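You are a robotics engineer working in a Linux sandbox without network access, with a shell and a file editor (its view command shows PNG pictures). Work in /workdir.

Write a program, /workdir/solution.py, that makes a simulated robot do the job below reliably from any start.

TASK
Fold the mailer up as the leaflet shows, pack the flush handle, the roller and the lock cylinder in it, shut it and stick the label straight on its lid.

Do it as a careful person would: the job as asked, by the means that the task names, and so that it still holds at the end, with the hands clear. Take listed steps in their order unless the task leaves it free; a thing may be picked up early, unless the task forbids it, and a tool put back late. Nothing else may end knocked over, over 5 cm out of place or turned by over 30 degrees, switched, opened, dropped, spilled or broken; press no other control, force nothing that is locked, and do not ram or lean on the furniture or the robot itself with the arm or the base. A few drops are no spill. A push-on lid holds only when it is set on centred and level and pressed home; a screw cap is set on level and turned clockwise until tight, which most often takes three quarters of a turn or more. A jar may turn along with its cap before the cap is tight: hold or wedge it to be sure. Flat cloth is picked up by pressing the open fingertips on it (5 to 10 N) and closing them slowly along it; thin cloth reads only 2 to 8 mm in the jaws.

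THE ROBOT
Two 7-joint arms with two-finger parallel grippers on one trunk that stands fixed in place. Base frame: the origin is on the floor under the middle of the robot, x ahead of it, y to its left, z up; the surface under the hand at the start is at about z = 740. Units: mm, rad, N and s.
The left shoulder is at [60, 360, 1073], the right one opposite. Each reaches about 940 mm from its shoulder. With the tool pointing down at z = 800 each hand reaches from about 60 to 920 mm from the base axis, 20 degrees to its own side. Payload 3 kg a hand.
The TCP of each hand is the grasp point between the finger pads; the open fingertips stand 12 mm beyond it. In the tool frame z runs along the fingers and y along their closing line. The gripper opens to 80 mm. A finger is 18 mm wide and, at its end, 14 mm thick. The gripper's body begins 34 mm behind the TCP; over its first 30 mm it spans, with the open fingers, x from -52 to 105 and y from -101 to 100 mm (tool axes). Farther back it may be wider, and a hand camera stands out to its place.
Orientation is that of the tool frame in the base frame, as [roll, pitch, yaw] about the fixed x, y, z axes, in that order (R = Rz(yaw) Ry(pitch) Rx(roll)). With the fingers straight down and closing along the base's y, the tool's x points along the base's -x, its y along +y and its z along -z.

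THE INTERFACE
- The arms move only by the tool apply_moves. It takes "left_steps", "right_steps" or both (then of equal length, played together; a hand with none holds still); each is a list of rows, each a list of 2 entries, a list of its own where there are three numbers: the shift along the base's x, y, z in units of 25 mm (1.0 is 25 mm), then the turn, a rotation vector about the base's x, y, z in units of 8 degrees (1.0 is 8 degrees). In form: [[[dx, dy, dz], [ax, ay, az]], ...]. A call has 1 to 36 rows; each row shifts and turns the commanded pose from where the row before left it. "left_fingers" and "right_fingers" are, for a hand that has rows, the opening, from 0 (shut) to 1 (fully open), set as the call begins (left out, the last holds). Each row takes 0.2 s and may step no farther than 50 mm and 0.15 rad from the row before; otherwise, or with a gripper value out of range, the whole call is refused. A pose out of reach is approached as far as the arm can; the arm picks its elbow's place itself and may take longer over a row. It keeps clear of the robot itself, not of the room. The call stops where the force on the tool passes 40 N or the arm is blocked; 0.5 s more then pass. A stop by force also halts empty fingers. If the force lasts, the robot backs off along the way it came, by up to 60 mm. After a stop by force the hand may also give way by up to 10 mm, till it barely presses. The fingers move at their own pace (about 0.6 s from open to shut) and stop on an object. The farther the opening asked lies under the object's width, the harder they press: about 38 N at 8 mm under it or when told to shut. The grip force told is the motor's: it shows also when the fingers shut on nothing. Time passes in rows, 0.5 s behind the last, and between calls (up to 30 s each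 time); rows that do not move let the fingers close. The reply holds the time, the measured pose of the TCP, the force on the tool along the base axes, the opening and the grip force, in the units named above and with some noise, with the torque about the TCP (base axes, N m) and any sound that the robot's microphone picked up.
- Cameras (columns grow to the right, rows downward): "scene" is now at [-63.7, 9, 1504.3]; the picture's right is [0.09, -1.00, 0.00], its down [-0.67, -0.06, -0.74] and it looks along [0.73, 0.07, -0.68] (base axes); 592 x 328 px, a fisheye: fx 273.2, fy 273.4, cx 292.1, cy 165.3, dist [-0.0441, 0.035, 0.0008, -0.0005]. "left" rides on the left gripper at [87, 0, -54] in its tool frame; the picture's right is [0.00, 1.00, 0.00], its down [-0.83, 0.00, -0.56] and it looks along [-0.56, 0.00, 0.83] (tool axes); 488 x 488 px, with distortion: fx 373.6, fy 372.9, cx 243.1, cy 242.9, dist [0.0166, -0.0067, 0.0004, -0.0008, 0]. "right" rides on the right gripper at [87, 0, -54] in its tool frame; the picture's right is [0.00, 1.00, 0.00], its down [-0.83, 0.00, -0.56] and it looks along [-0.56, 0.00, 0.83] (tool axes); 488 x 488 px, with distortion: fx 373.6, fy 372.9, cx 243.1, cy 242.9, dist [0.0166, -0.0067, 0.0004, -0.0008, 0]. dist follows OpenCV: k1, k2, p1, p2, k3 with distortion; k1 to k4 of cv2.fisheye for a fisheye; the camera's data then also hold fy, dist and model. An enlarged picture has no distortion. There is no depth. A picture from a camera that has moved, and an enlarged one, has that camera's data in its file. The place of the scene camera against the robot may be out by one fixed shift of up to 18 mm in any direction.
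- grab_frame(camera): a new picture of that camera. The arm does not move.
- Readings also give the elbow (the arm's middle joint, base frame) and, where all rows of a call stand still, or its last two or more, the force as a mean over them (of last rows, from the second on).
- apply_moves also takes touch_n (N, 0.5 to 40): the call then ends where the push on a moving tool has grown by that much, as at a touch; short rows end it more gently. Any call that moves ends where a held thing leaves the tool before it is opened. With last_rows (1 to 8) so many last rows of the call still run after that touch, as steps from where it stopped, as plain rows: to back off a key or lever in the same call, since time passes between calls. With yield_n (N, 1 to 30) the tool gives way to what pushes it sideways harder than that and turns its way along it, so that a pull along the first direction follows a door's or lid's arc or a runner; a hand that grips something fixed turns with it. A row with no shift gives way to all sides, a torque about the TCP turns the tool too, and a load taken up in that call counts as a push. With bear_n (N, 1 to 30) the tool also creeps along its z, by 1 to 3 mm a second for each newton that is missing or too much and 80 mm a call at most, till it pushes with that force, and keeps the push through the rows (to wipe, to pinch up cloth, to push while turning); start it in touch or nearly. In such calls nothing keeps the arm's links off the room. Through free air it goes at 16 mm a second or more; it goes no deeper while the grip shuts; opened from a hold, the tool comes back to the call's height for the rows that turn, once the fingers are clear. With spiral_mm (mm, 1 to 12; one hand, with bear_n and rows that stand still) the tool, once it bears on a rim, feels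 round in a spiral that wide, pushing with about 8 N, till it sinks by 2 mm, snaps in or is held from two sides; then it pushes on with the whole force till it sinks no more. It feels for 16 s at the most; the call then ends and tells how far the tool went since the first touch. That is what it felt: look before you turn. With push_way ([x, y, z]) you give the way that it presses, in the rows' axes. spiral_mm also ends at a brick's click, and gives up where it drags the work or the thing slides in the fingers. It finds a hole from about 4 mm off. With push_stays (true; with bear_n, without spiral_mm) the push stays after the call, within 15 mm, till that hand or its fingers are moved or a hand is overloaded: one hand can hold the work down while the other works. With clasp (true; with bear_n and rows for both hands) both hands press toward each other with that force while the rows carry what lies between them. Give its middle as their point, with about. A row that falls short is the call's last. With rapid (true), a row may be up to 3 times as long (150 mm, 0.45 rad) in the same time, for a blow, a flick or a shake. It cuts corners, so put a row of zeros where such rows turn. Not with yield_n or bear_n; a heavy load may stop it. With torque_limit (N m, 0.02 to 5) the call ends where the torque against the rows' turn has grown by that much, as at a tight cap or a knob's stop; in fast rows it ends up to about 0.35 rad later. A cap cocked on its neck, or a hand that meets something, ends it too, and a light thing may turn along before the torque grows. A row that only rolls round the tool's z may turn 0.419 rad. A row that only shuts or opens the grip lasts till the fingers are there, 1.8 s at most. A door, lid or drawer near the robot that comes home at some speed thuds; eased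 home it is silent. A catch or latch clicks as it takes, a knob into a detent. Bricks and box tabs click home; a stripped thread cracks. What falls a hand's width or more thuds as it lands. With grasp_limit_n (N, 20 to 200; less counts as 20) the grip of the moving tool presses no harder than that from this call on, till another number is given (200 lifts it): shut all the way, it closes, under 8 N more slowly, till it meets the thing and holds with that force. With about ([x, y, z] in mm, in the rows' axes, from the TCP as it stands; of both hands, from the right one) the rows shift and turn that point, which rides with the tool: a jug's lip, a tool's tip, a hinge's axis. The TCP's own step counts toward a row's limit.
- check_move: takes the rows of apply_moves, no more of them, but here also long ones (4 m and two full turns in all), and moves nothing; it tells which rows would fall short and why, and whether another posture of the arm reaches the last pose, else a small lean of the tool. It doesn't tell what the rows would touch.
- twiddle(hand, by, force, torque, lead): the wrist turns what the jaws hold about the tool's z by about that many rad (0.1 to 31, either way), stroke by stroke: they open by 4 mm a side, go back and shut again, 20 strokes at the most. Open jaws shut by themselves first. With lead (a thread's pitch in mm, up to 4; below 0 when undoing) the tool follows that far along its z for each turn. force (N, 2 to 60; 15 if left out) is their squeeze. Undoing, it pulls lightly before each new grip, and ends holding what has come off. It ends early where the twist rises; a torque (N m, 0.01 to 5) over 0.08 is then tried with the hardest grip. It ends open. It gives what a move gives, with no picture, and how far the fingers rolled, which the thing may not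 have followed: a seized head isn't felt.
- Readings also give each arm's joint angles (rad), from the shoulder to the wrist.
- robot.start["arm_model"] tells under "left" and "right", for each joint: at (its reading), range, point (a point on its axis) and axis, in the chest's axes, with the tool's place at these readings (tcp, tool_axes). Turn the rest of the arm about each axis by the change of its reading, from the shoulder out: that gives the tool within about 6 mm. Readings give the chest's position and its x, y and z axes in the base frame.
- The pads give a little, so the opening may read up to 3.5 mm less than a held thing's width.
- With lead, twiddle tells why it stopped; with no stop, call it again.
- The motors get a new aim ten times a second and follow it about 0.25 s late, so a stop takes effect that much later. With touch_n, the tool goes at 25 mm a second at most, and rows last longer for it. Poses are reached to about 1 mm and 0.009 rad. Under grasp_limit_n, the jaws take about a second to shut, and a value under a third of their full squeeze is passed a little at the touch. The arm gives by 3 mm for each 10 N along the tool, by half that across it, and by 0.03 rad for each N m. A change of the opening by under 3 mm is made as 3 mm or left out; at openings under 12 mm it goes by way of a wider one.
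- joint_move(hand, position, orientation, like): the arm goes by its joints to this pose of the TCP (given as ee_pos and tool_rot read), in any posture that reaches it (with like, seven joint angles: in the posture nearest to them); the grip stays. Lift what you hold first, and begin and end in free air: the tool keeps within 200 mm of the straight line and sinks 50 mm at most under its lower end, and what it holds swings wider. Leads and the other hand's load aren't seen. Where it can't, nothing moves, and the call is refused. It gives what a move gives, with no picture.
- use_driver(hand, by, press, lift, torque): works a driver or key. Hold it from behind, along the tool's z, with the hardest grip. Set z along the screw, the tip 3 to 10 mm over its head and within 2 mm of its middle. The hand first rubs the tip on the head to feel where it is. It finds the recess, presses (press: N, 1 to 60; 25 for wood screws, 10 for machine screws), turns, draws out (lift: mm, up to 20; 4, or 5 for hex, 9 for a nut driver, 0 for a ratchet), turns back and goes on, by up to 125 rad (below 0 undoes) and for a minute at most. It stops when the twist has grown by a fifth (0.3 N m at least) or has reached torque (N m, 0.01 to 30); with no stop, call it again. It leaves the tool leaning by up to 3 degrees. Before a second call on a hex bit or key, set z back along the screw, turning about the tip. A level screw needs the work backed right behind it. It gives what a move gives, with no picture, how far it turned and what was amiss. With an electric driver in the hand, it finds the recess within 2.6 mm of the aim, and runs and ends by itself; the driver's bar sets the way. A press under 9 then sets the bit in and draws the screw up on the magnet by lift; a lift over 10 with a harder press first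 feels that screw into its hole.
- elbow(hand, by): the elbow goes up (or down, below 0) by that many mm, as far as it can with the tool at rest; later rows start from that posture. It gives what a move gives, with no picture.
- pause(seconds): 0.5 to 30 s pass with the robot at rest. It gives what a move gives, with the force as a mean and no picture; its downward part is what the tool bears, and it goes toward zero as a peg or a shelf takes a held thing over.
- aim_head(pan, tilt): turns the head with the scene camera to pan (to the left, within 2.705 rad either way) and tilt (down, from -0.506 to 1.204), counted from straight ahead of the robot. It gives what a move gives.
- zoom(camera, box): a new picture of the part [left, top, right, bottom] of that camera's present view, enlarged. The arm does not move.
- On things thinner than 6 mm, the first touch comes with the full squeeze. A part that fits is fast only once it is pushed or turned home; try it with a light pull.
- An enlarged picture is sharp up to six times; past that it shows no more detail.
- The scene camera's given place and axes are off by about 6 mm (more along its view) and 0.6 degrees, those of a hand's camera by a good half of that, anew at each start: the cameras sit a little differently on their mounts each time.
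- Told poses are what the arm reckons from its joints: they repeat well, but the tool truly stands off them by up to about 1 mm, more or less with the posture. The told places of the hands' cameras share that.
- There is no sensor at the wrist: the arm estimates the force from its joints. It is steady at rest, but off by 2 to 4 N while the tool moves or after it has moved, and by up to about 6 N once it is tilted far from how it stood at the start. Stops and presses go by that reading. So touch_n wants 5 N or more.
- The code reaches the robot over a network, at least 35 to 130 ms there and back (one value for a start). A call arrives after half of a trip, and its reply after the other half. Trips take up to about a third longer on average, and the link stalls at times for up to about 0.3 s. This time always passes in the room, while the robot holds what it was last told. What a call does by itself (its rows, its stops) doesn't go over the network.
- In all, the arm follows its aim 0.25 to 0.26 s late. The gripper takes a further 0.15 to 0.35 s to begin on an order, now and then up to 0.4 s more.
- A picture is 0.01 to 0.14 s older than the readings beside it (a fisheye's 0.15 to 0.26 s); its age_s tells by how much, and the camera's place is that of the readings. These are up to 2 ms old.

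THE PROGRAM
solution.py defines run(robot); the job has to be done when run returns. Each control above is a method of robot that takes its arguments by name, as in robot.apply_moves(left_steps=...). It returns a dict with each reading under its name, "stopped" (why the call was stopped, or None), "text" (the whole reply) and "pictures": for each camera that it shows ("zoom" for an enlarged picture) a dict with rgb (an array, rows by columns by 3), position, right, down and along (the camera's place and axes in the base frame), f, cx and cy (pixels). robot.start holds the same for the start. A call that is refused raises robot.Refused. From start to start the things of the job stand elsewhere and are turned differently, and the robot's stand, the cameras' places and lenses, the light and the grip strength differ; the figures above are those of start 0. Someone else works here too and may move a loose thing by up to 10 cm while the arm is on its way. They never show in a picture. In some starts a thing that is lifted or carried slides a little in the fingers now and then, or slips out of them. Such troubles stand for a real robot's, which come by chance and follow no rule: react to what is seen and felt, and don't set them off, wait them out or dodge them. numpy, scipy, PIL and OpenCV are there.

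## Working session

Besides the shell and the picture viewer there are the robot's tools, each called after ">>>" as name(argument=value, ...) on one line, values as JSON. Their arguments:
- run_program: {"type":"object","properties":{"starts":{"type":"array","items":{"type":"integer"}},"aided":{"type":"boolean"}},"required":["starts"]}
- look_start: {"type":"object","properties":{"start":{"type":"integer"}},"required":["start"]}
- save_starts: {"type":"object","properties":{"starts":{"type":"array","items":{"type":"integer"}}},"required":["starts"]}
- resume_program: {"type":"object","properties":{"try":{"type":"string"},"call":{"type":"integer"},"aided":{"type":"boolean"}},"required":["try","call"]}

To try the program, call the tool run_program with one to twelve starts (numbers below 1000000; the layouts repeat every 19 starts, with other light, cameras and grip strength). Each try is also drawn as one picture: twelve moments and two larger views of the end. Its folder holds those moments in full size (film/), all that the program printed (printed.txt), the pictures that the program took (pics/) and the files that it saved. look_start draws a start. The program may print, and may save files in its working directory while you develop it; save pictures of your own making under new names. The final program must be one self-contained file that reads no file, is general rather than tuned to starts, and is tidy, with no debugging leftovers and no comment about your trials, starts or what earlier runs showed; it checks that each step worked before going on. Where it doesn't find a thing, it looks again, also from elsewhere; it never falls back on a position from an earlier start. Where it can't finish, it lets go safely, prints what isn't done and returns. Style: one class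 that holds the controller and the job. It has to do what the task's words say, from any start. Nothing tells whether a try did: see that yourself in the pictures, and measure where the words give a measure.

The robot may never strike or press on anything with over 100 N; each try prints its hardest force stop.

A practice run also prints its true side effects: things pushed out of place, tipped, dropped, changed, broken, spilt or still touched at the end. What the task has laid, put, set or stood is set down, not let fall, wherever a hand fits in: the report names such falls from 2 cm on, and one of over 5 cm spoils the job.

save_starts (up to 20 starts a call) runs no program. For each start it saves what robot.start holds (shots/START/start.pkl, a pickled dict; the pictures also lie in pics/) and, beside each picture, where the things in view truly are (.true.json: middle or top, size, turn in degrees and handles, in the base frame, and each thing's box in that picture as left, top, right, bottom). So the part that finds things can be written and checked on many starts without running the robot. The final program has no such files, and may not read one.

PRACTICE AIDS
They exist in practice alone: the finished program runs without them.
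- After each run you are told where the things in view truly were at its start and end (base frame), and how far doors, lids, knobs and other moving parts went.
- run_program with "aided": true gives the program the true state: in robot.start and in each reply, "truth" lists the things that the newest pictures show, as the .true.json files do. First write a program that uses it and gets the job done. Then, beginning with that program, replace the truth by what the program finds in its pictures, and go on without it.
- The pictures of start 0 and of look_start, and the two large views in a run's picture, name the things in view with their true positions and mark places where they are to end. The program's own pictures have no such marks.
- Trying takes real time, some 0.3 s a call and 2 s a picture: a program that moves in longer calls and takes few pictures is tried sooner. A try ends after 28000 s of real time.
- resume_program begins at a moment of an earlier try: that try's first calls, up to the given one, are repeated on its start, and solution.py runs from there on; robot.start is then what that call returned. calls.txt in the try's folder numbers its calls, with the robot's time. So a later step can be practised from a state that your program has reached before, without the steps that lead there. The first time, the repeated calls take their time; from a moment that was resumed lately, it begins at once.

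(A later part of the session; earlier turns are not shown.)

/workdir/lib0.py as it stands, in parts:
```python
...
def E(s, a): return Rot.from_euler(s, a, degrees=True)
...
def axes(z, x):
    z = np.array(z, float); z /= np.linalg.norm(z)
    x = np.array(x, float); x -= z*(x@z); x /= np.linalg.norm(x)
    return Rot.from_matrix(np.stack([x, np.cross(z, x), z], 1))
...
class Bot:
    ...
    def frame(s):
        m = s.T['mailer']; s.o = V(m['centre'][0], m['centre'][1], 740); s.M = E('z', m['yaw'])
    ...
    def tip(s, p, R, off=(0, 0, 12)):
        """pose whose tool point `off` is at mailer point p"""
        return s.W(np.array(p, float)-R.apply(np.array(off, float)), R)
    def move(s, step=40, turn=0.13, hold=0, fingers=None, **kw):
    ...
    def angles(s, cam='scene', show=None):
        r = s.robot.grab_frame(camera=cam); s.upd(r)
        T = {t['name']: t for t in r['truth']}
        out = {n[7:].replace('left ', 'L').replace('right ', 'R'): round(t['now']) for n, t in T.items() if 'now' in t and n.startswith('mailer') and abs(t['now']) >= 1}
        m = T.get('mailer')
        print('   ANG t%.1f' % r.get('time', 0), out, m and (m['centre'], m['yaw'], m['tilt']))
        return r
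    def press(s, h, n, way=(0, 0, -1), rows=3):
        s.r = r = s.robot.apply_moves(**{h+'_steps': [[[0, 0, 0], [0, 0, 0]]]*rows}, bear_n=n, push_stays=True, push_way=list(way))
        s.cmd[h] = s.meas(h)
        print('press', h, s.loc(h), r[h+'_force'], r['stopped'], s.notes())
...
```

>>> run_program(starts=[10], aided=true)

```text
start 10: the program ran to its end; ended at 23 s after 17 calls; force stops 0; side effects: sp box is still touched; picture: runs/006_start10/film.png
truly, at the start (base frame, mm): mailer middle [531.0, -124.0, 741.0], turned -86.0 degrees; flush handle middle [750.0, 133.0, 748.0], turned 94.0 degrees; mailer inside top [535.0, -124.0, 743.0], turned -86.0 degrees; roller middle [375.0, 151.0, 748.0], turned 123.0 degrees; lock cylinder middle [467.0, 181.0, 747.0], turned -46.0 degrees; label middle [656.0, -441.0, 815.0], turned -95.0 degrees; mailer right outer wall middle [541.0, -262.0, 741.0], turned to -0.0 degrees (shut 90.0, open 0.0); mailer right front ear middle [456.0, -259.0, 741.0], turned to -0.0 degrees (shut 90.0, open 0.0); mailer right wall top middle [543.0, -295.0, 741.0], turned to 0.0 degrees (shut 90.0, open 0.0); mailer front wall middle [446.0, -130.0, 741.0], turned to 0.0 degrees (shut 90.0, open 0.0); mailer right inner wall middle [545.0, -327.0, 741.0], turned to 0.0 degrees (shut 90.0, open 0.0); mailer right back ear middle [625.0, -248.0, 741.0], turned to 0.0 degrees (shut 90.0, open 0.0); mailer back wall middle [617.0, -118.0, 741.0], turned to -0.0 degrees (shut 90.0, open 0.0); mailer right lid wing middle [710.0, -231.0, 741.0], turned to 0.0 degrees (shut 90.0, open 0.0); mailer lid middle [701.0, -113.0, 741.0], turned to -0.0 degrees (shut 90.0, open 0.0); mailer left front ear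 middle [438.0, 0.0, 741.0], turned to -0.0 degrees (shut 90.0, open 0.0)
truly, at the end (base frame, mm): mailer middle [532.0, -124.0, 741.0], turned -86.0 degrees; flush handle middle [750.0, 133.0, 748.0], turned 94.0 degrees; roller middle [375.0, 151.0, 748.0], turned 123.0 degrees; lock cylinder middle [467.0, 181.0, 747.0], turned -46.0 degrees; label middle [656.0, -441.0, 815.0], turned -95.0 degrees; mailer right outer wall middle [541.0, -262.0, 742.0], turned to 0.0 degrees (shut 90.0, open 0.0); mailer right wall top middle [544.0, -295.0, 742.0], turned to -0.0 degrees (shut 90.0, open 0.0); mailer right back ear middle [625.0, -248.0, 742.0], turned to 0.0 degrees (shut 90.0, open 0.0); mailer left front ear middle [439.0, 0.0, 742.0], turned to -0.0 degrees (shut 90.0, open 0.0); mailer front wall middle [447.0, -130.0, 742.0], turned to 1.1 degrees (shut 90.0, open 0.0); mailer right front ear middle [456.0, -259.0, 742.0], turned to 0.0 degrees (shut 90.0, open 0.0); mailer right inner wall middle [546.0, -327.0, 742.0], turned to -0.0 degrees (shut 90.0, open 0.0); mailer back wall middle [618.0, -118.0, 741.0], turned to 0.0 degrees (shut 90.0, open 0.0); mailer left outer wall middle [523.0, 13.0, 742.0], turned to -0.0 degrees (shut 90.0, open 0.0); mailer left wall top middle [521.0, 46.0, 742.0], turned to -0.0 degrees (shut 90.0, open 0.0); mailer right lid wing middle [711.0, -231.0, 742.0], turned to 0.0 degrees (shut 90.0, open 0.0)
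truly, parts that move: mailer right outer wall turns from 90 (shut) to 0 (open) degrees: -0 at the start, -0 to -0 on the way, 0 at the end; mailer right front ear turns from 90 (shut) to 0 (open) degrees: -0 at the start, -0 to -0 on the way, 0 at the end; mailer right wall top turns from 90 (shut) to 0 (open) degrees: 0 at the start, 0 to 0 on the way, -0 at the end; mailer front wall turns from 90 (shut) to 0 (open) degrees: 0 at the start, 0 to 1.1 on the way, 1.1 at the end; mailer right inner wall turns from 90 (shut) to 0 (open) degrees: 0 at the start, 0 to 0 on the way, -0 at the end; mailer right back ear turns from 90 (shut) to 0 (open) degrees: 0 at the start, 0 to 0 on the way, 0 at the end; mailer back wall turns from 90 (shut) to 0 (open) degrees: -0 at the start, -0 to -0 on the way, 0 at the end; mailer right lid wing turns from 90 (shut) to 0 (open) degrees: 0 at the start, 0 to 0 on the way, 0 at the end
press right [89.7 10.1  6.8] [-4.9, 1.2, 20.8] None 
t7.3 l p[ -69.9 -140.6    0.7] e[ 0.1 -0.7  0. ] F[-0.5 -1.   0.3] o0.0 | r p[89.7 10.1  6.8] e[0. 0. 0.] F[-1.5 -4.6 20.7] o0.0  
t8.5 l p[ -69.5 -129.9    0.3] e[ 0.5  0.  -0.4] F[-0.8  0.4 -0.4] o0.0 | r p[89.7 10.2  6.8] e[0.  0.1 0. ] F[-1.4 -4.9 21.3] o0.0  
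t9.7 l p[ -69.8 -129.2    1. ] e[ 0.2 -0.2  0.3] F[-2.   0.4 -0.1] o0.0 | r p[89.7 10.2  6.8] e[0.  0.1 0. ] F[-1.5 -4.8 21.3] o0.0  
t10.9 l p[ -69.8 -128.5    0.8] e[ 0.2 -0.5  0.1] F[-0.3 -0.3 -0.4] o0.0 | r p[89.7 10.3  6.8] e[0.  0.2 0. ] F[-1.6 -4.6 21.2] o0.0  
t12.1 l p[ -69.6 -127.1    1.4] e[ 0.4 -0.2  0.7] F[-0.1 -2.6  1.1] o0.0 | r p[89.7 10.4  6.8] e[0.  0.3 0. ] F[-1.6 -4.2 20.8] o0.0  
t13.8 l p[ -69.9 -126.2   11. ] e[ 0.1 -0.1  0.5] F[-2.9 -0.5  0. ] o0.0  
t15.6 l p[ -69.8 -123.1   19.8] e[ 0.1  0.5 -0.2] F[-1.9 -1.9 -0.4] o0.0  
   ANG t0.0 {'front wall': 1} ([532.0, -124.0, 741.0], -86.0, 0)
t17.5 l p[ -69.8 -118.7   29.1] e[0.1 0.6 0.1] F[-1.7 -1.6  0.5] o0.0  
t19.3 l p[ -69.8 -113.    37.5] e[0.1 0.7 0.5] F[-2.3 -0.5  0.4] o0.0  
   ANG t0.0 {'front wall': 1} ([532.0, -124.0, 741.0], -86.0, 0)
t21.1 l p[ -69.6 -106.6   44.3] e[0.4 0.1 0.3] F[ 0.1 -0.7 -2.2] o0.0  
t22.9 l p[-69.6 -98.6  49.8] e[0.3 0.1 0.2] F[ 0.3 -0.4 -1.8] o0.0  
   ANG t0.0 {'front wall': 1} ([532.0, -124.0, 741.0], -86.0, 0)
```

```bash
cd /workdir; cat > exp.py <<'EOF'
def run(robot):
    b = Bot(robot); b.frame(); b.quiet = True
    Rh = E('y', 25)*axes([0, 0, -1], [1, 0, 0])
    Rl = axes([0, 0, -1], [-1, 0, 0])
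    b.move(right=b.tip([90, 10, 150], Rh), left=b.tip([-70, -140, 150], Rl), fingers={'left': 0, 'right': 0})
    b.move(right=b.tip([90, 10, 10], Rh), left=b.tip([-70, -140, 5], Rl))
    b.press('right', 25)
    b.quiet = False
    b.move(left=b.tip([-70, -135, 0.], Rl), hold=2)
    b.move(left=b.tip([-70, -135, -1], Rl), hold=2)
    b.move(left=b.tip([-70, -135, -2], Rl), hold=2)
    for y in (-129, -127, -126, -125, -124):
        b.move(left=b.tip([-70, y, 0.], Rl), hold=2)
    for a in (2, 4, 6, 10, 20, 30, 40, 50, 60):
        L = 53.5
        b.move(left=[b.tip([-70, -56.5-14-L*np.cos(np.radians(q)), 0.+L*np.sin(np.radians(q))], Rl) for q in (a,)], step=1, hold=2)
        if a in (6, 20, 60): b.angles()
EOF
cat lib0.py exp.py > solution.py
```

```text
(no output)
```

>>> run_program(starts=[10], aided=true)

```text
start 10: the program ran to its end; ended at 37 s after 23 calls; force stops 0; side effects: sp box is still touched; picture: runs/007_start10/film.png
truly, at the start (base frame, mm): mailer middle [531.0, -124.0, 741.0], turned -86.0 degrees; flush handle middle [750.0, 133.0, 748.0], turned 94.0 degrees; mailer inside top [535.0, -124.0, 743.0], turned -86.0 degrees; roller middle [375.0, 151.0, 748.0], turned 123.0 degrees; lock cylinder middle [467.0, 181.0, 747.0], turned -46.0 degrees; label middle [656.0, -441.0, 815.0], turned -95.0 degrees; mailer right outer wall middle [541.0, -262.0, 741.0], turned to -0.0 degrees (shut 90.0, open 0.0); mailer right front ear middle [456.0, -259.0, 741.0], turned to -0.0 degrees (shut 90.0, open 0.0); mailer right wall top middle [543.0, -295.0, 741.0], turned to 0.0 degrees (shut 90.0, open 0.0); mailer front wall middle [446.0, -130.0, 741.0], turned to 0.0 degrees (shut 90.0, open 0.0); mailer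 right inner wall middle [545.0, -327.0, 741.0], turned to 0.0 degrees (shut 90.0, open 0.0); mailer right back ear middle [625.0, -248.0, 741.0], turned to 0.0 degrees (shut 90.0, open 0.0); mailer back wall middle [617.0, -118.0, 741.0], turned to -0.0 degrees (shut 90.0, open 0.0); mailer right lid wing middle [710.0, -231.0, 741.0], turned to 0.0 degrees (shut 90.0, open 0.0); mailer lid middle [701.0, -113.0, 741.0], turned to -0.0 degrees (shut 90.0, open 0.0); mailer left front ear middle [438.0, 0.0, 741.0], turned to -0.0 degrees (shut 90.0, open 0.0)
truly, at the end (base frame, mm): mailer middle [534.0, -124.0, 741.0], turned -87.0 degrees; flush handle middle [750.0, 133.0, 748.0], turned 94.0 degrees; roller middle [375.0, 151.0, 748.0], turned 123.0 degrees; lock cylinder middle [467.0, 181.0, 747.0], turned -46.0 degrees; label middle [656.0, -441.0, 815.0], turned -95.0 degrees; mailer right outer wall middle [542.0, -262.0, 742.0], turned to 0.4 degrees (shut 90.0, open 0.0); mailer right wall top middle [544.0, -295.0, 742.0], turned to -0.0 degrees (shut 90.0, open 0.0); mailer right back ear middle [626.0, -249.0, 742.0], turned to 0.3 degrees (shut 90.0, open 0.0); mailer left front ear middle [442.0, 1.0, 742.0], turned to -0.0 degrees (shut 90.0, open 0.0); mailer front wall middle [449.0, -129.0, 742.0], turned to 0.5 degrees (shut 90.0, open 0.0); mailer right front ear middle [457.0, -259.0, 742.0], turned to 0.0 degrees (shut 90.0, open 0.0); mailer right inner wall middle [546.0, -327.0, 742.0], turned to -0.0 degrees (shut 90.0, open 0.0); mailer back wall middle [620.0, -119.0, 741.0], turned to 0.0 degrees (shut 90.0, open 0.0); mailer left outer wall middle [527.0, 14.0, 742.0], turned to -0.0 degrees (shut 90.0, open 0.0); mailer left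 wall top middle [525.0, 46.0, 742.0], turned to -0.0 degrees (shut 90.0, open 0.0); mailer right lid wing middle [712.0, -233.0, 742.0], turned to 0.2 degrees (shut 90.0, open 0.0)
truly, parts that move: mailer right outer wall turns from 90 (shut) to 0 (open) degrees: -0 at the start, -0 to 0.4 on the way, 0.4 at the end; mailer right front ear turns from 90 (shut) to 0 (open) degrees: -0 at the start, -0 to -0 on the way, 0 at the end; mailer right wall top turns from 90 (shut) to 0 (open) degrees: 0 at the start, 0 to 0 on the way, -0 at the end; mailer front wall turns from 90 (shut) to 0 (open) degrees: 0 at the start, 0 to 3.5 on the way, 0.5 at the end; mailer right inner wall turns from 90 (shut) to 0 (open) degrees: 0 at the start, 0 to 0 on the way, -0 at the end; mailer right back ear turns from 90 (shut) to 0 (open) degrees: 0 at the start, 0 to 0.3 on the way, 0.3 at the end; mailer back wall turns from 90 (shut) to 0 (open) degrees: -0 at the start, -0 to -0 on the way, 0 at the end; mailer right lid wing turns from 90 (shut) to 0 (open) degrees: 0 at the start, 0 to 0.2 on the way, 0.2 at the end
press right [89.3 10.1  6.8] [-5.3, 1.1, 23.7] None 
t7.3 l p[ -69.7 -135.5    0.3] e[ 0.3 -0.6  0.3] F[ 0.6 -0.8  0.2] o0.0  
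t8.5 l p[ -69.7 -135.2    0.1] e[ 0.3 -0.3  1.1] F[ 1.6 -1.8  2.1] o0.0  
t9.7 l p[ -69.7 -135.2    0.1] e[ 0.3 -0.3  2.1] F[ 0.7 -3.3  5.3] o0.0  
t10.8 l p[ -69.5 -128.7    0.5] e[0.5 0.2 0.5] F[ 0.  -2.8 -0.7] o0.0  
t12.0 l p[ -69.5 -127.3    0.3] e[ 0.5 -0.4  0.3] F[-0.1 -3.3  0.3] o0.0  
t13.2 l p[ -70.2 -125.9    0.4] e[-0.2  0.1  0.4] F[-2.5 -3.3 -2.1] o0.0  
t14.4 l p[ -69.9 -125.7    0.1] e[ 0.1 -0.7  0.1] F[-4.4 -3.7  0. ] o0.0  
t15.6 l p[ -70.3 -124.8    0.5] e[-0.3 -0.8  0.5] F[-3.5 -4.2 -1.4] o0.0  
t17.0 l p[ -70.3 -124.7    1.3] e[-0.3 -0.7 -0.6] F[-4.9 -4.2 -0.7] o0.0  
t18.3 l p[ -69.9 -124.4    3. ] e[ 0.2 -0.6 -0.7] F[-4.4 -2.8 -0.7] o0.0  
t19.7 l p[ -69.5 -124.2    5. ] e[ 0.5 -0.5 -0.6] F[-2.6 -2.3 -2.1] o0.0  
   ANG t0.0 {'front wall': 4} ([534.0, -124.0, 742.0], -87.0, 0)
t21.6 l p[ -69.6 -123.     9.5] e[0.4 0.1 0.2] F[0.  0.6 0.2] o0.0  
t24.6 l p[ -69.  -121.5   17.8] e[ 1.  -0.8 -0.5] F[-1.1 -0.1 -0.4] o0.0  
   ANG t0.0 {} ([534.0, -124.0, 741.0], -87.0, 0)
t27.6 l p[ -69.4 -117.4   25.7] e[ 0.6 -0.6 -1. ] F[-0.  -0.5  0.8] o0.0  
t30.6 l p[ -68.6 -112.5   34. ] e[ 1.4 -1.1 -0.4] F[-0.1 -1.1  0.3] o0.0  
t33.6 l p[ -68.5 -105.3   41.4] e[ 1.5 -0.5  0.4] F[-2.3 -0.2 -0.7] o0.0  
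t36.6 l p[-68.6 -97.   46.3] e[ 1.4  0.2 -0. ] F[-1.7 -1.2  1.1] o0.0  
   ANG t0.0 {} ([534.0, -124.0, 741.0], -87.0, 0)
```

```bash
cd /workdir; cat > exp.py <<'EOF'
def run(robot):
    b = Bot(robot); b.frame(); b.quiet = True
    Rh = E('y', 15)*axes([0, 0, -1], [1, 0, 0])
    Rl = axes([0, 0, -1], [-1, 0, 0])
    X = -45
    b.move(right=b.tip([90, 5, 150], Rh), left=b.tip([X, -140, 150], Rl), fingers={'left': 0, 'right': 70})
    b.move(right=b.tip([90, 5, 10], Rh), left=b.tip([X, -140, 5], Rl))
    b.press('right', 25)
    b.quiet = False
    b.move(left=b.tip([X, -135, 0.], Rl), hold=2)
    for y in (-127, -125, -123.5):
        b.move(left=b.tip([X, y, 0.], Rl), hold=2)
    for a in (3, 6, 10, 20, 30, 40, 50, 60):
        L = 53
        b.move(left=[b.tip([X, -56.5-14-L*np.cos(np.radians(q)), 0.+L*np.sin(np.radians(q))], Rl) for q in (a,)], step=2, hold=2)
        if a in (10, 30, 60): b.angles()
EOF
cat lib0.py exp.py > solution.py
```

```text
(no output)
```

>>> run_program(starts=[10], aided=true)

```text
start 10: the program ran to its end; ended at 25 s after 18 calls; force stops 0; side effects: sp box is still touched; picture: runs/008_start10/film.png
truly, at the start (base frame, mm): mailer middle [531.0, -124.0, 741.0], turned -86.0 degrees; flush handle middle [750.0, 133.0, 748.0], turned 94.0 degrees; mailer inside top [535.0, -124.0, 743.0], turned -86.0 degrees; roller middle [375.0, 151.0, 748.0], turned 123.0 degrees; lock cylinder middle [467.0, 181.0, 747.0], turned -46.0 degrees; label middle [656.0, -441.0, 815.0], turned -95.0 degrees; mailer right outer wall middle [541.0, -262.0, 741.0], turned to -0.0 degrees (shut 90.0, open 0.0); mailer right front ear middle [456.0, -259.0, 741.0], turned to -0.0 degrees (shut 90.0, open 0.0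); mailer right wall top middle [543.0, -295.0, 741.0], turned to 0.0 degrees (shut 90.0, open 0.0); mailer front wall middle [446.0, -130.0, 741.0], turned to 0.0 degrees (shut 90.0, open 0.0); mailer right inner wall middle [545.0, -327.0, 741.0], turned to 0.0 degrees (shut 90.0, open 0.0); mailer right back ear middle [625.0, -248.0, 741.0], turned to 0.0 degrees (shut 90.0, open 0.0); mailer back wall middle [617.0, -118.0, 741.0], turned to -0.0 degrees (shut 90.0, open 0.0); mailer right lid wing middle [710.0, -231.0, 741.0], turned to 0.0 degrees (shut 90.0, open 0.0); mailer lid middle [701.0, -113.0, 741.0], turned to -0.0 degrees (shut 90.0, open 0.0); mailer left front ear middle [438.0, 0.0, 741.0], turned to -0.0 degrees (shut 90.0, open 0.0)
truly, at the end (base frame, mm): mailer middle [540.0, -125.0, 741.0], turned -88.0 degrees; flush handle middle [750.0, 133.0, 748.0], turned 94.0 degrees; mailer inside top [544.0, -125.0, 743.0], turned -88.0 degrees; roller middle [375.0, 151.0, 748.0], turned 123.0 degrees; lock cylinder middle [467.0, 181.0, 747.0], turned -46.0 degrees; label middle [656.0, -441.0, 815.0], turned -95.0 degrees; mailer right outer wall middle [543.0, -263.0, 742.0], turned to 0.5 degrees (shut 90.0, open 0.0); mailer front wall middle [454.0, -127.0, 745.0], turned to 7.5 degrees (shut 90.0, open 0.0); mailer right wall top middle [544.0, -296.0, 742.0], turned to 0.0 degrees (shut 90.0, open 0.0); mailer right back ear middle [628.0, -253.0, 742.0], turned to 1.2 degrees (shut 90.0, open 0.0); mailer right front ear middle [459.0, -257.0, 746.0], turned to 1.3 degrees (shut 90.0, open 0.0); mailer left front ear middle [452.0, 2.0, 745.0], turned to -0.1 degrees (shut 90.0, open 0.0); mailer right inner wall middle [545.0, -328.0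, 742.0], turned to 0.0 degrees (shut 90.0, open 0.0); mailer back wall middle [626.0, -123.0, 742.0], turned to 0.0 degrees (shut 90.0, open 0.0); mailer left outer wall middle [536.0, 13.0, 742.0], turned to 0.1 degrees (shut 90.0, open 0.0); mailer left wall top middle [535.0, 46.0, 742.0], turned to -0.1 degrees (shut 90.0, open 0.0)
truly, parts that move: mailer right outer wall turns from 90 (shut) to 0 (open) degrees: -0 at the start, -0 to 4.8 on the way, 0.5 at the end; mailer right front ear turns from 90 (shut) to 0 (open) degrees: -0 at the start, -0 to 3.1 on the way, 1.3 at the end; mailer right wall top turns from 90 (shut) to 0 (open) degrees: 0 at the start, 0 to 0 on the way, 0 at the end; mailer front wall turns from 90 (shut) to 0 (open) degrees: 0 at the start, 0 to 18.5 on the way, 7.5 at the end; mailer right inner wall turns from 90 (shut) to 0 (open) degrees: 0 at the start, 0 to 0 on the way, 0 at the end; mailer right back ear turns from 90 (shut) to 0 (open) degrees: 0 at the start, 0 to 4.4 on the way, 1.2 at the end; mailer back wall turns from 90 (shut) to 0 (open) degrees: -0 at the start, -0 to 0.4 on the way, 0 at the end; mailer right lid wing turns from 90 (shut) to 0 (open) degrees: 0 at the start, 0 to 2.9 on the way, 1.4 at the end
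press right [89.4  5.3  5.2] [-7.9, -0.6, 24.6] None 
t6.9 l p[ -45.4 -135.1    0.2] e[-0.4 -0.2  0.2] F[-2.  -0.2 -0.4] o0.0  
t8.1 l p[ -44.8 -127.8    0.1] e[ 0.2 -0.8  0.1] F[ 1.  -3.   2.1] o0.0  
t9.3 l p[ -45.2 -126.5    0.6] e[-0.2 -1.6  0.6] F[-0.5 -5.4  0.1] o0.0  
t10.5 l p[ -45.2 -125.     0.4] e[-0.2 -1.5  0.4] F[-3.8 -6.4 -0.2] o0.0  
t11.9 l p[ -45.1 -124.9    2.3] e[-0.1 -1.5 -0.5] F[-1.1 -4.3 -1.1] o0.0  
t13.2 l p[ -45.3 -124.6    4.5] e[-0.3 -1.4 -1. ] F[-2.6 -3.3 -3.6] o0.0  
t14.6 l p[ -45.2 -124.1    8. ] e[-0.2 -1.5 -1.2] F[-1.9 -2.9 -0.7] o0.0  
   ANG t0.0 {'front wall': 6} ([534.0, -125.0, 742.0], -87.0, 0)
t16.7 l p[ -45.4 -121.4   16.4] e[-0.4 -1.1 -1.7] F[-1.7 -3.1 -2. ] o0.0  
t18.7 l p[ -45.4 -119.5   24.9] e[-0.3 -3.  -1.6] F[-1.2 -7.6 -3.4] o0.0  
   ANG t0.0 {'Router wall': 4, 'front wall': 13, 'Rback ear': 4, 'Rfront ear': 3, 'Rlid wing': 3} ([537.0, -125.0, 749.0], -88.0, 4)
t20.7 l p[ -46.4 -113.8   32. ] e[-1.3 -2.6 -2.1] F[-3.5 -8.4 -2.8] o0.0  
t22.7 l p[ -44.9 -104.    40.8] e[0.1 0.5 0.2] F[-0.4  0.  -1.4] o0.0  
t25.0 l p[-45.2 -96.7  46. ] e[-0.2  0.2  0.1] F[-1.8 -2.1  0.4] o0.0  
   ANG t0.0 {'front wall': 8, 'Rback ear': 1, 'Rfront ear': 1, 'Rlid wing': 1} ([540.0, -125.0, 741.0], -88.0, 0)
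```

```bash
cd /workdir
cat > exp.py <<'EOF'
def run(robot):
    b = Bot(robot); b.frame(); b.quiet = True
    Rh = E('x', -15)*axes([0, 0, -1], [0, 1, 0])
    Rl = axes([0, 0, -1], [0, -1, 0])
    X = -30
    b.move(right=b.tip([10, 15, 150], Rh), left=b.tip([X, -170, 150], Rl), fingers={'left': 0, 'right': 80})
    b.move(right=b.tip([10, 15, 10], Rh), left=b.tip([X, -140, 5], Rl))
    b.press('right', 28)
    print(b.r['left_joint angles'], b.r['right_joint angles'])
    b.quiet = False
    b.move(left=b.tip([X, -135, 0.], Rl), hold=2)
    for y in (-122, -120, -118.5):
        b.move(left=b.tip([X, y, 0.], Rl), hold=2)
    for a in (3, 6, 10, 20, 30, 40, 50):
        L = 53
        b.move(left=[b.tip([X, -56.5-9-L*np.cos(np.radians(q)), 0.+L*np.sin(np.radians(q))], Rl) for q in (a,)], step=2, hold=2)
        if a in (10, 30, 50): b.angles()
EOF
cat lib0.py exp.py > solution.py
```

```text
(no output)
```

>>> run_program(starts=[10], aided=true)

```text
start 10: the program ran to its end; ended at 46 s after 20 calls; force stops 0; side effects: none; picture: runs/009_start10/film.png
truly, at the start (base frame, mm): mailer middle [531.0, -124.0, 741.0], turned -86.0 degrees; flush handle middle [750.0, 133.0, 748.0], turned 94.0 degrees; mailer inside top [535.0, -124.0, 743.0], turned -86.0 degrees; roller middle [375.0, 151.0, 748.0], turned 123.0 degrees; lock cylinder middle [467.0, 181.0, 747.0], turned -46.0 degrees; label middle [656.0, -441.0, 815.0], turned -95.0 degrees; mailer right outer wall middle [541.0, -262.0, 741.0], turned to -0.0 degrees (shut 90.0, open 0.0); mailer right front ear middle [456.0, -259.0, 741.0], turned to -0.0 degrees (shut 90.0, open 0.0); mailer right wall top middle [543.0, -295.0, 741.0], turned to 0.0 degrees (shut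 90.0, open 0.0); mailer front wall middle [446.0, -130.0, 741.0], turned to 0.0 degrees (shut 90.0, open 0.0); mailer right inner wall middle [545.0, -327.0, 741.0], turned to 0.0 degrees (shut 90.0, open 0.0); mailer right back ear middle [625.0, -248.0, 741.0], turned to 0.0 degrees (shut 90.0, open 0.0); mailer back wall middle [617.0, -118.0, 741.0], turned to -0.0 degrees (shut 90.0, open 0.0); mailer right lid wing middle [710.0, -231.0, 741.0], turned to 0.0 degrees (shut 90.0, open 0.0); mailer lid middle [701.0, -113.0, 741.0], turned to -0.0 degrees (shut 90.0, open 0.0); mailer left front ear middle [438.0, 0.0, 741.0], turned to -0.0 degrees (shut 90.0, open 0.0)
truly, at the end (base frame, mm): mailer middle [531.0, -124.0, 741.0], turned -86.0 degrees; flush handle middle [750.0, 133.0, 748.0], turned 94.0 degrees; mailer inside top [535.0, -124.0, 743.0], turned -86.0 degrees; roller middle [375.0, 151.0, 748.0], turned 123.0 degrees; lock cylinder middle [467.0, 181.0, 747.0], turned -46.0 degrees; label middle [656.0, -441.0, 815.0], turned -95.0 degrees; mailer back wall middle [617.0, -118.0, 741.0], turned to -0.0 degrees (shut 90.0, open 0.0); mailer right outer wall middle [541.0, -262.0, 741.0], turned to -0.0 degrees (shut 90.0, open 0.0); mailer front wall middle [446.0, -130.0, 741.0], turned to 0.0 degrees (shut 90.0, open 0.0); mailer left front ear middle [438.0, 0.0, 741.0], turned to -0.0 degrees (shut 90.0, open 0.0); mailer right back ear middle [625.0, -248.0, 741.0], turned to 0.0 degrees (shut 90.0, open 0.0); mailer right front ear middle [456.0, -259.0, 741.0], turned to -0.0 degrees (shut 90.0, open 0.0); mailer right wall top middle [543.0, -295.0, 741.0], turned to 0.0 degrees (shut 90.0, open 0.0); mailer left outer wall middle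 [522.0, 14.0, 741.0], turned to -0.0 degrees (shut 90.0, open 0.0); mailer left wall top middle [520.0, 46.0, 741.0], turned to 0.0 degrees (shut 90.0, open 0.0); mailer left inner wall middle [518.0, 79.0, 741.0], turned to 0.0 degrees (shut 90.0, open 0.0)
truly, parts that move: mailer right outer wall turns from 90 (shut) to 0 (open) degrees: -0 at the start, -0 to -0 on the way, -0 at the end; mailer right front ear turns from 90 (shut) to 0 (open) degrees: -0 at the start, -0 to -0 on the way, -0 at the end; mailer right wall top turns from 90 (shut) to 0 (open) degrees: 0 at the start, 0 to 0 on the way, 0 at the end; mailer front wall turns from 90 (shut) to 0 (open) degrees: 0 at the start, 0 to 0 on the way, 0 at the end; mailer right inner wall turns from 90 (shut) to 0 (open) degrees: 0 at the start, 0 to 0 on the way, 0 at the end; mailer right back ear turns from 90 (shut) to 0 (open) degrees: 0 at the start, 0 to 0 on the way, 0 at the end; mailer back wall turns from 90 (shut) to 0 (open) degrees: -0 at the start, -0 to -0 on the way, -0 at the end; mailer right lid wing turns from 90 (shut) to 0 (open) degrees: 0 at the start, 0 to 0 on the way, 0 at the end
.7  -2.3 180.3] e[ 30.3 -18.3 170.4] F[ 0.8 -0.6 -1.3] o80.0  right hand out of reach, approached as far as the arm can: row 1 (row 1: the arm would meet the other arm; short by 15.0 mm and 0.105 rad)
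press right [ 41.2  -2.1 167.2] [0.1, 0.0, -0.3] None right hand out of reach, approached as far as the arm can: row 3 (row 3: the arm would meet the robot's body; short by 0.0 mm and 0.0 rad)
[0.387, 0.096, 0.323, 2.3, -0.049, 0.75, 0.792] [1.346, 0.363, -0.965, 2.175, 0.29, 0.983, 2.053]
t7.0 l p[-149.9  -65.6  193.8] e[-119.8   69.4  193.8] F[-1.6 -0.7 -2.2] o0.0 stopped in row 2 (left hand): the arm was blocked (arm near the other arm); the commanded pose is now the measured one left hand out of reach, approached as far as the arm can: row 1 (row 1: the arm would meet the other arm; short by 29.0 mm and 0.0 rad)
t7.7 l p[-150.8  -65.5  191.4] e[-120.6   56.4  191.4] F[-3.  -0.8 -3.6] o0.0 stopped in row 1 (left hand): the arm was blocked (hand on the other arm); the commanded pose is now the measured one left hand out of reach, approached as far as the arm can: row 1 (row 1: the arm would meet the other arm; short by 29.0 mm and 0.0 rad)
t9.0 l p[-149.7  -65.   186.7] e[-119.4   55.   186.7] F[-0.4 -3.1 -2.5] o0.0 stopped in row 2 (right hand): the arm was blocked; the commanded pose is now the measured one 
t9.8 l p[-149.6  -65.5  186.6] e[-119.3   53.1  186.6] F[-1.7  0.3 -2.1] o0.0  left hand out of reach, approached as far as the arm can: row 1 (row 1: the arm would meet the other arm; short by 38.0 mm and 0.0 rad)
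t17.6 l p[-149.7  -65.3  186.5] e[-38.1  17.   58.5] F[-1.7  1.8 -0.3] o0.0  
t25.4 l p[-149.7  -65.3  186.5] e[-76.1  33.9 117. ] F[-1.3  1.5  0.4] o0.0  
t33.2 l p[-149.8  -65.2  186.5] e[-114.2   50.9  175.6] F[-2.2  1.8 -0.2] o0.0  
t35.2 l p[-149.9  -65.1  186.5] e[-119.6   53.3  183.7] F[-1.6  1.3  1.3] o0.0  
t36.5 l p[-150.2  -65.3  186.8] e[-119.9   52.9  181.3] F[-0.5  0.2  0.7] o0.0  
t37.9 l p[-150.2  -65.2  186.8] e[-119.9   52.5  177.6] F[-0.8 -1.2 -0.7] o0.0  
   ANG t0.0 {} ([531.0, -124.0, 741.0], -86.0, 0)
t40.1 l p[-150.1  -65.4  186.9] e[-119.8   50.   168.8] F[-4.7  0.3 -3. ] o0.0  
t42.1 l p[-150.6  -65.1  186.7] e[-120.3   46.3  160.2] F[-1.8  1.3  1.4] o0.0  
   ANG t0.0 {} ([531.0, -124.0, 741.0], -86.0, 0)
t44.2 l p[-150.3  -65.3  186.7] e[-120.    40.8  152.6] F[ 2.  -1.2 -0.7] o0.0  
t46.1 l p[-150.4  -65.3  186.7] e[-120.1   34.3  146.1] F[-0.9 -1.2 -1.5] o0.0  
   ANG t0.0 {} ([531.0, -124.0, 741.0], -86.0, 0)
```

```bash
cd /workdir; cat > exp.py <<'EOF'
def run(robot):
    b = Bot(robot); b.frame(); b.quiet = True
    Rh = E('y', 15)*axes([0, 0, -1], [1, 0, 0])
    Rl = axes([0, 0, -1], [0, -1, 0])
    b.move(right=b.tip([40, 0, 150], Rh), left=b.tip([-255, 0, 150], Rl), fingers={'left': 0, 'right': 70})
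    b.move(right=b.tip([40, 0, 10], Rh), left=b.tip([-255, 0, 5], Rl))
    b.press('right', 25)
    b.quiet = False
    b.move(left=b.tip([-250, 0, 0.], Rl), hold=2)
    for x in (-244, -242.5):
        b.move(left=b.tip([x, 0, 0.], Rl), hold=2)
    L = 120
    def arc(q): return b.tip([-108.3-14-L*np.cos(np.radians(q)), 0, L*np.sin(np.radians(q))], Rl)
    prev = 0
    for a in (3, 10, 20, 30, 40, 50):
        b.move(left=[arc(q) for q in np.linspace(prev, a, 6)[1:]], step=3, hold=2); prev = a
        if a >= 10: b.angles()
    b.move(left=b.tip([-255, 0, 100], Rl), hold=2); b.angles()
    robot.pause(seconds=10); b.angles()
EOF
cat lib0.py exp.py > solution.py
```

```text
(no output)
```

>>> run_program(starts=[10], aided=true)

```text
start 10: the program ran to its end; ended at 38 s after 21 calls; force stops 0; side effects: sp box is still touched; picture: runs/010_start10/film.png
truly, at the start (base frame, mm): mailer middle [531.0, -124.0, 741.0], turned -86.0 degrees; flush handle middle [750.0, 133.0, 748.0], turned 94.0 degrees; mailer inside top [535.0, -124.0, 743.0], turned -86.0 degrees; roller middle [375.0, 151.0, 748.0], turned 123.0 degrees; lock cylinder middle [467.0, 181.0, 747.0], turned -46.0 degrees; label middle [656.0, -441.0, 815.0], turned -95.0 degrees; mailer right outer wall middle [541.0, -262.0, 741.0], turned to -0.0 degrees (shut 90.0, open 0.0); mailer right front ear middle [456.0, -259.0, 741.0], turned to -0.0 degrees (shut 90.0, open 0.0); mailer right wall top middle [543.0, -295.0, 741.0], turned to 0.0 degrees (shut 90.0, open 0.0); mailer front wall middle [446.0, -130.0, 741.0], turned to 0.0 degrees (shut 90.0, open 0.0); mailer right inner wall middle [545.0, -327.0, 741.0], turned to 0.0 degrees (shut 90.0, open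 0.0); mailer right back ear middle [625.0, -248.0, 741.0], turned to 0.0 degrees (shut 90.0, open 0.0); mailer back wall middle [617.0, -118.0, 741.0], turned to -0.0 degrees (shut 90.0, open 0.0); mailer right lid wing middle [710.0, -231.0, 741.0], turned to 0.0 degrees (shut 90.0, open 0.0); mailer lid middle [701.0, -113.0, 741.0], turned to -0.0 degrees (shut 90.0, open 0.0); mailer left front ear middle [438.0, 0.0, 741.0], turned to -0.0 degrees (shut 90.0, open 0.0)
truly, at the end (base frame, mm): mailer middle [532.0, -124.0, 741.0], turned -86.0 degrees; flush handle middle [750.0, 133.0, 748.0], turned 94.0 degrees; mailer inside top [536.0, -124.0, 743.0], turned -86.0 degrees; roller middle [375.0, 151.0, 748.0], turned 123.0 degrees; lock cylinder middle [467.0, 181.0, 747.0], turned -46.0 degrees; label middle [656.0, -441.0, 815.0], turned -95.0 degrees; mailer right outer wall middle [541.0, -262.0, 741.0], turned to 0.0 degrees (shut 90.0, open 0.0); mailer front wall middle [447.0, -130.0, 742.0], turned to 0.0 degrees (shut 90.0, open 0.0); mailer back wall middle [618.0, -118.0, 741.0], turned to 0.0 degrees (shut 90.0, open 0.0); mailer left inner wall middle [518.0, 78.0, 745.0], turned to -0.8 degrees (shut 90.0, open 0.0); mailer right front ear middle [456.0, -259.0, 742.0], turned to 0.0 degrees (shut 90.0, open 0.0); mailer left wall top middle [521.0, 46.0, 745.0], turned to -1.3 degrees (shut 90.0, open 0.0); mailer right inner wall middle [546.0, -327.0, 742.0], turned to -0.0 degrees (shut 90.0, open 0.0); mailer left outer wall middle [523.0, 13.0, 743.0], turned to 3.0 degrees (shut 90.0, open 0.0); mailer lid middle [702.0, -113.0, 742.0], turned to -0.0 degrees (shut 90.0, open 0.0); mailer left front ear middle [439.0, 0.0, 742.0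], turned to 0.0 degrees (shut 90.0, open 0.0)
truly, parts that move: mailer right outer wall turns from 90 (shut) to 0 (open) degrees: -0 at the start, -0 to -0 on the way, 0 at the end; mailer right front ear turns from 90 (shut) to 0 (open) degrees: -0 at the start, -0 to -0 on the way, 0 at the end; mailer right wall top turns from 90 (shut) to 0 (open) degrees: 0 at the start, 0 to 0 on the way, -0 at the end; mailer front wall turns from 90 (shut) to 0 (open) degrees: 0 at the start, 0 to 0 on the way, 0 at the end; mailer right inner wall turns from 90 (shut) to 0 (open) degrees: 0 at the start, 0 to 0 on the way, -0 at the end; mailer right back ear turns from 90 (shut) to 0 (open) degrees: 0 at the start, 0 to 0 on the way, 0 at the end; mailer back wall turns from 90 (shut) to 0 (open) degrees: -0 at the start, -0 to -0 on the way, 0 at the end; mailer right lid wing turns from 90 (shut) to 0 (open) degrees: 0 at the start, 0 to 0 on the way, 0 at the end
press right [40.4 -0.2  5.3] [-4.0, -0.1, 22.5] None 
t7.3 l p[-250.1   -0.7    0.2] e[-0.2 -0.8  0.2] F[0.  0.3 1.5] o0.0  
t8.5 l p[-244.7   -0.9    0.4] e[-0.8 -0.9  0.4] F[-1.4  0.5  1.3] o0.0  
t9.7 l p[-244.5   -1.     0.4] e[-2.  -1.   0.4] F[-5.8  0.5  0.3] o0.0  
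t11.7 l p[-244.1   -0.9    5.9] e[-1.9 -0.9 -0.4] F[-4.4 -1.9 -1.1] o0.0  
t13.7 l p[-242.2   -0.9   21.3] e[-1.7 -0.9  0.5] F[-6.5 -0.4 -0.3] o0.0  
   ANG t0.0 {'Linner wall': 4, 'Lwall top': 4, 'Louter wall': 6} ([532.0, -124.0, 741.0], -86.0, 0)
t16.7 l p[-236.9   -1.2   40.8] e[-1.8 -1.2 -0.2] F[-2.8  3.3  0.6] o0.0  
   ANG t0.0 {'Linner wall': 7, 'Lwall top': 8, 'Louter wall': 12} ([532.0, -124.0, 741.0], -86.0, 0)
t19.8 l p[-226.9   -0.8   60.7] e[-0.7 -0.9  0.7] F[-2.9  0.  -0.3] o0.0  
   ANG t0.0 {'Linner wall': 10, 'Lwall top': 11, 'Louter wall': 19} ([532.0, -124.0, 741.0], -86.0, 0)
t22.9 l p[-214.7   -0.6   77.3] e[-0.5 -0.6  0.2] F[ 0.1 -0.3 -1.3] o0.0  
   ANG t0.0 {'Lwall top': -1, 'Louter wall': 3} ([532.0, -124.0, 741.0], -86.0, 0)
t25.9 l p[-199.6   -0.5   92.3] e[-0.2 -0.5  0.4] F[-0.3  0.7  1.5] o0.0  
   ANG t0.0 {'Lwall top': -1, 'Louter wall': 3} ([532.0, -124.0, 741.0], -86.0, 0)
t27.4 l p[-255.4   -1.1  100.5] e[-0.4 -1.1  0.5] F[-0.6 -1.1  0.8] o0.0  
   ANG t0.0 {'Lwall top': -1, 'Louter wall': 3} ([532.0, -124.0, 741.0], -86.0, 0)
   ANG t0.0 {'Lwall top': -1, 'Louter wall': 3} ([532.0, -124.0, 741.0], -86.0, 0)
```

```bash
cd /workdir; cat > exp.py <<'EOF'
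def run(robot):
    b = Bot(robot); b.frame(); b.quiet = True
    Rh = E('y', 15)*axes([0, 0, -1], [1, 0, 0])
    Rl = axes([0, 0, -1], [0, -1, 0])
    b.move(right=b.tip([85, 0, 150], Rh), left=b.tip([-255, 0, 150], Rl), fingers={'left': 0, 'right': 70})
    b.move(right=b.tip([85, 0, 10], Rh), left=b.tip([-255, 0, 5], Rl))
    b.press('right', 25)
    b.quiet = False
    b.move(left=b.tip([-250, 0, 0.], Rl), hold=2)
    def arc(q):
        L = 120.5-7*min(q, 40)/40
        return b.tip([-108.3-14-L*np.cos(np.radians(q)), 0, L*np.sin(np.radians(q))], Rl)
    b.move(left=arc(0), hold=2)
    prev = 0
    for a in (20, 40, 60):
        b.move(left=[arc(q) for q in np.linspace(prev, a, 11)[1:]], step=5, hold=2); prev = a
        b.angles()
    b.move(left=b.tip([-255, 0, 100], Rl), hold=2); b.angles()
    robot.pause(seconds=10); b.angles()
EOF
cat lib0.py exp.py > solution.py
```

```text
(no output)
```

>>> run_program(starts=[10], aided=true)

```text
start 10: the program ran to its end; ended at 29 s after 15 calls; force stops 1, the hardest at 40 N; side effects: none; picture: runs/011_start10/film.png
truly, at the start (base frame, mm): mailer middle [531.0, -124.0, 741.0], turned -86.0 degrees; flush handle middle [750.0, 133.0, 748.0], turned 94.0 degrees; mailer inside top [535.0, -124.0, 743.0], turned -86.0 degrees; roller middle [375.0, 151.0, 748.0], turned 123.0 degrees; lock cylinder middle [467.0, 181.0, 747.0], turned -46.0 degrees; label middle [656.0, -441.0, 815.0], turned -95.0 degrees; mailer right outer wall middle [541.0, -262.0, 741.0], turned to -0.0 degrees (shut 90.0, open 0.0); mailer right front ear middle [456.0, -259.0, 741.0], turned to -0.0 degrees (shut 90.0, open 0.0); mailer right wall top middle [543.0, -295.0, 741.0], turned to 0.0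 degrees (shut 90.0, open 0.0); mailer front wall middle [446.0, -130.0, 741.0], turned to 0.0 degrees (shut 90.0, open 0.0); mailer right inner wall middle [545.0, -327.0, 741.0], turned to 0.0 degrees (shut 90.0, open 0.0); mailer right back ear middle [625.0, -248.0, 741.0], turned to 0.0 degrees (shut 90.0, open 0.0); mailer back wall middle [617.0, -118.0, 741.0], turned to -0.0 degrees (shut 90.0, open 0.0); mailer right lid wing middle [710.0, -231.0, 741.0], turned to 0.0 degrees (shut 90.0, open 0.0); mailer lid middle [701.0, -113.0, 741.0], turned to -0.0 degrees (shut 90.0, open 0.0); mailer left front ear middle [438.0, 0.0, 741.0], turned to -0.0 degrees (shut 90.0, open 0.0)
truly, at the end (base frame, mm): mailer middle [532.0, -125.0, 741.0], turned -86.0 degrees; flush handle middle [750.0, 133.0, 748.0], turned 94.0 degrees; mailer inside top [536.0, -125.0, 743.0], turned -86.0 degrees; roller middle [375.0, 151.0, 748.0], turned 123.0 degrees; lock cylinder middle [467.0, 181.0, 747.0], turned -46.0 degrees; label middle [656.0, -441.0, 815.0], turned -95.0 degrees; mailer right outer wall middle [541.0, -263.0, 742.0], turned to 0.0 degrees (shut 90.0, open 0.0); mailer right wall top middle [543.0, -296.0, 742.0], turned to -0.0 degrees (shut 90.0, open 0.0); mailer right front ear middle [456.0, -260.0, 742.0], turned to 0.0 degrees (shut 90.0, open 0.0); mailer right inner wall middle [545.0, -328.0, 742.0], turned to -0.0 degrees (shut 90.0, open 0.0); mailer front wall middle [446.0, -131.0, 742.0], turned to 0.0 degrees (shut 90.0, open 0.0); mailer back wall middle [618.0, -119.0, 741.0], turned to -0.0 degrees (shut 90.0, open 0.0); mailer left inner wall middle [518.0, 77.0, 742.0], turned to -0.0 degrees (shut 90.0, open 0.0); mailer left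 wall top middle [520.0, 45.0, 742.0], turned to -0.0 degrees (shut 90.0, open 0.0); mailer left outer wall middle [522.0, 12.0, 742.0], turned to 0.0 degrees (shut 90.0, open 0.0); mailer left front ear middle [439.0, -1.0, 742.0], turned to -0.0 degrees (shut 90.0, open 0.0)
truly, parts that move: mailer right outer wall turns from 90 (shut) to 0 (open) degrees: -0 at the start, -0 to -0 on the way, 0 at the end; mailer right front ear turns from 90 (shut) to 0 (open) degrees: -0 at the start, -0 to -0 on the way, 0 at the end; mailer right wall top turns from 90 (shut) to 0 (open) degrees: 0 at the start, 0 to 0 on the way, -0 at the end; mailer front wall turns from 90 (shut) to 0 (open) degrees: 0 at the start, 0 to 0 on the way, 0 at the end; mailer right inner wall turns from 90 (shut) to 0 (open) degrees: 0 at the start, 0 to 0 on the way, -0 at the end; mailer right back ear turns from 90 (shut) to 0 (open) degrees: 0 at the start, 0 to 0 on the way, 0 at the end; mailer back wall turns from 90 (shut) to 0 (open) degrees: -0 at the start, -0 to -0 on the way, -0 at the end; mailer right lid wing turns from 90 (shut) to 0 (open) degrees: 0 at the start, 0 to 0 on the way, 0 at the end
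press right [84.3  0.2  5.6] [1.9, 0.8, -0.4] stopped in row 3 (right hand): the force on the tool passed its limit at 40 N (the readings are from after the stop); the commanded pose is now the measured one stops so far: 1, the hardest at 40 N stopped in row 3 (right hand): the force on the tool passed its limit at 40 N (the readings are from after the stop); the commanded pose is now the measured one
t6.8 l p[-250.6   -1.5    0.2] e[-0.6 -1.5  0.2] F[-2.3 -0.  -0.2] o0.0  
t7.9 l p[-243.7   -1.1    0.2] e[-0.9 -1.1  0.2] F[ 0.1 -2.5  2.2] o0.0  
t10.9 l p[-232.4   -1.4   39.6] e[-0.2 -1.4 -0.4] F[-0.  -1.8 -0.7] o0.0  
   ANG t0.0 {} ([532.0, -125.0, 741.0], -86.0, 0)
t14.0 l p[-209.6   -1.3   73. ] e[-0.4 -1.3  0. ] F[-1.3 -1.6  0.2] o0.0  
   ANG t0.0 {} ([532.0, -125.0, 741.0], -86.0, 0)
t17.1 l p[-179.1   -0.8   98.4] e[-0.  -0.8  0.1] F[-1.  -1.6  0.7] o0.0  
   ANG t0.0 {} ([532.0, -125.0, 741.0], -86.0, 0)
t18.5 l p[-255.6   -1.2  100.7] e[-0.6 -1.3  0.7] F[-1.2 -2.1 -1.5] o0.0  
   ANG t0.0 {} ([532.0, -125.0, 741.0], -86.0, 0)
   ANG t0.0 {} ([532.0, -125.0, 741.0], -86.0, 0)
```

```bash
cd /workdir; python3 - <<'EOF'
s=open('exp.py').read()
s=s.replace("    b.press('right', 25)\n","    b.move(right=b.tip([85, 0, 4], Rh), step=3)\n    b.press('right', 22)\n")
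open('exp.py','w').write(s)
EOF
cat lib0.py exp.py > solution.py
```

```text
(no output)
```

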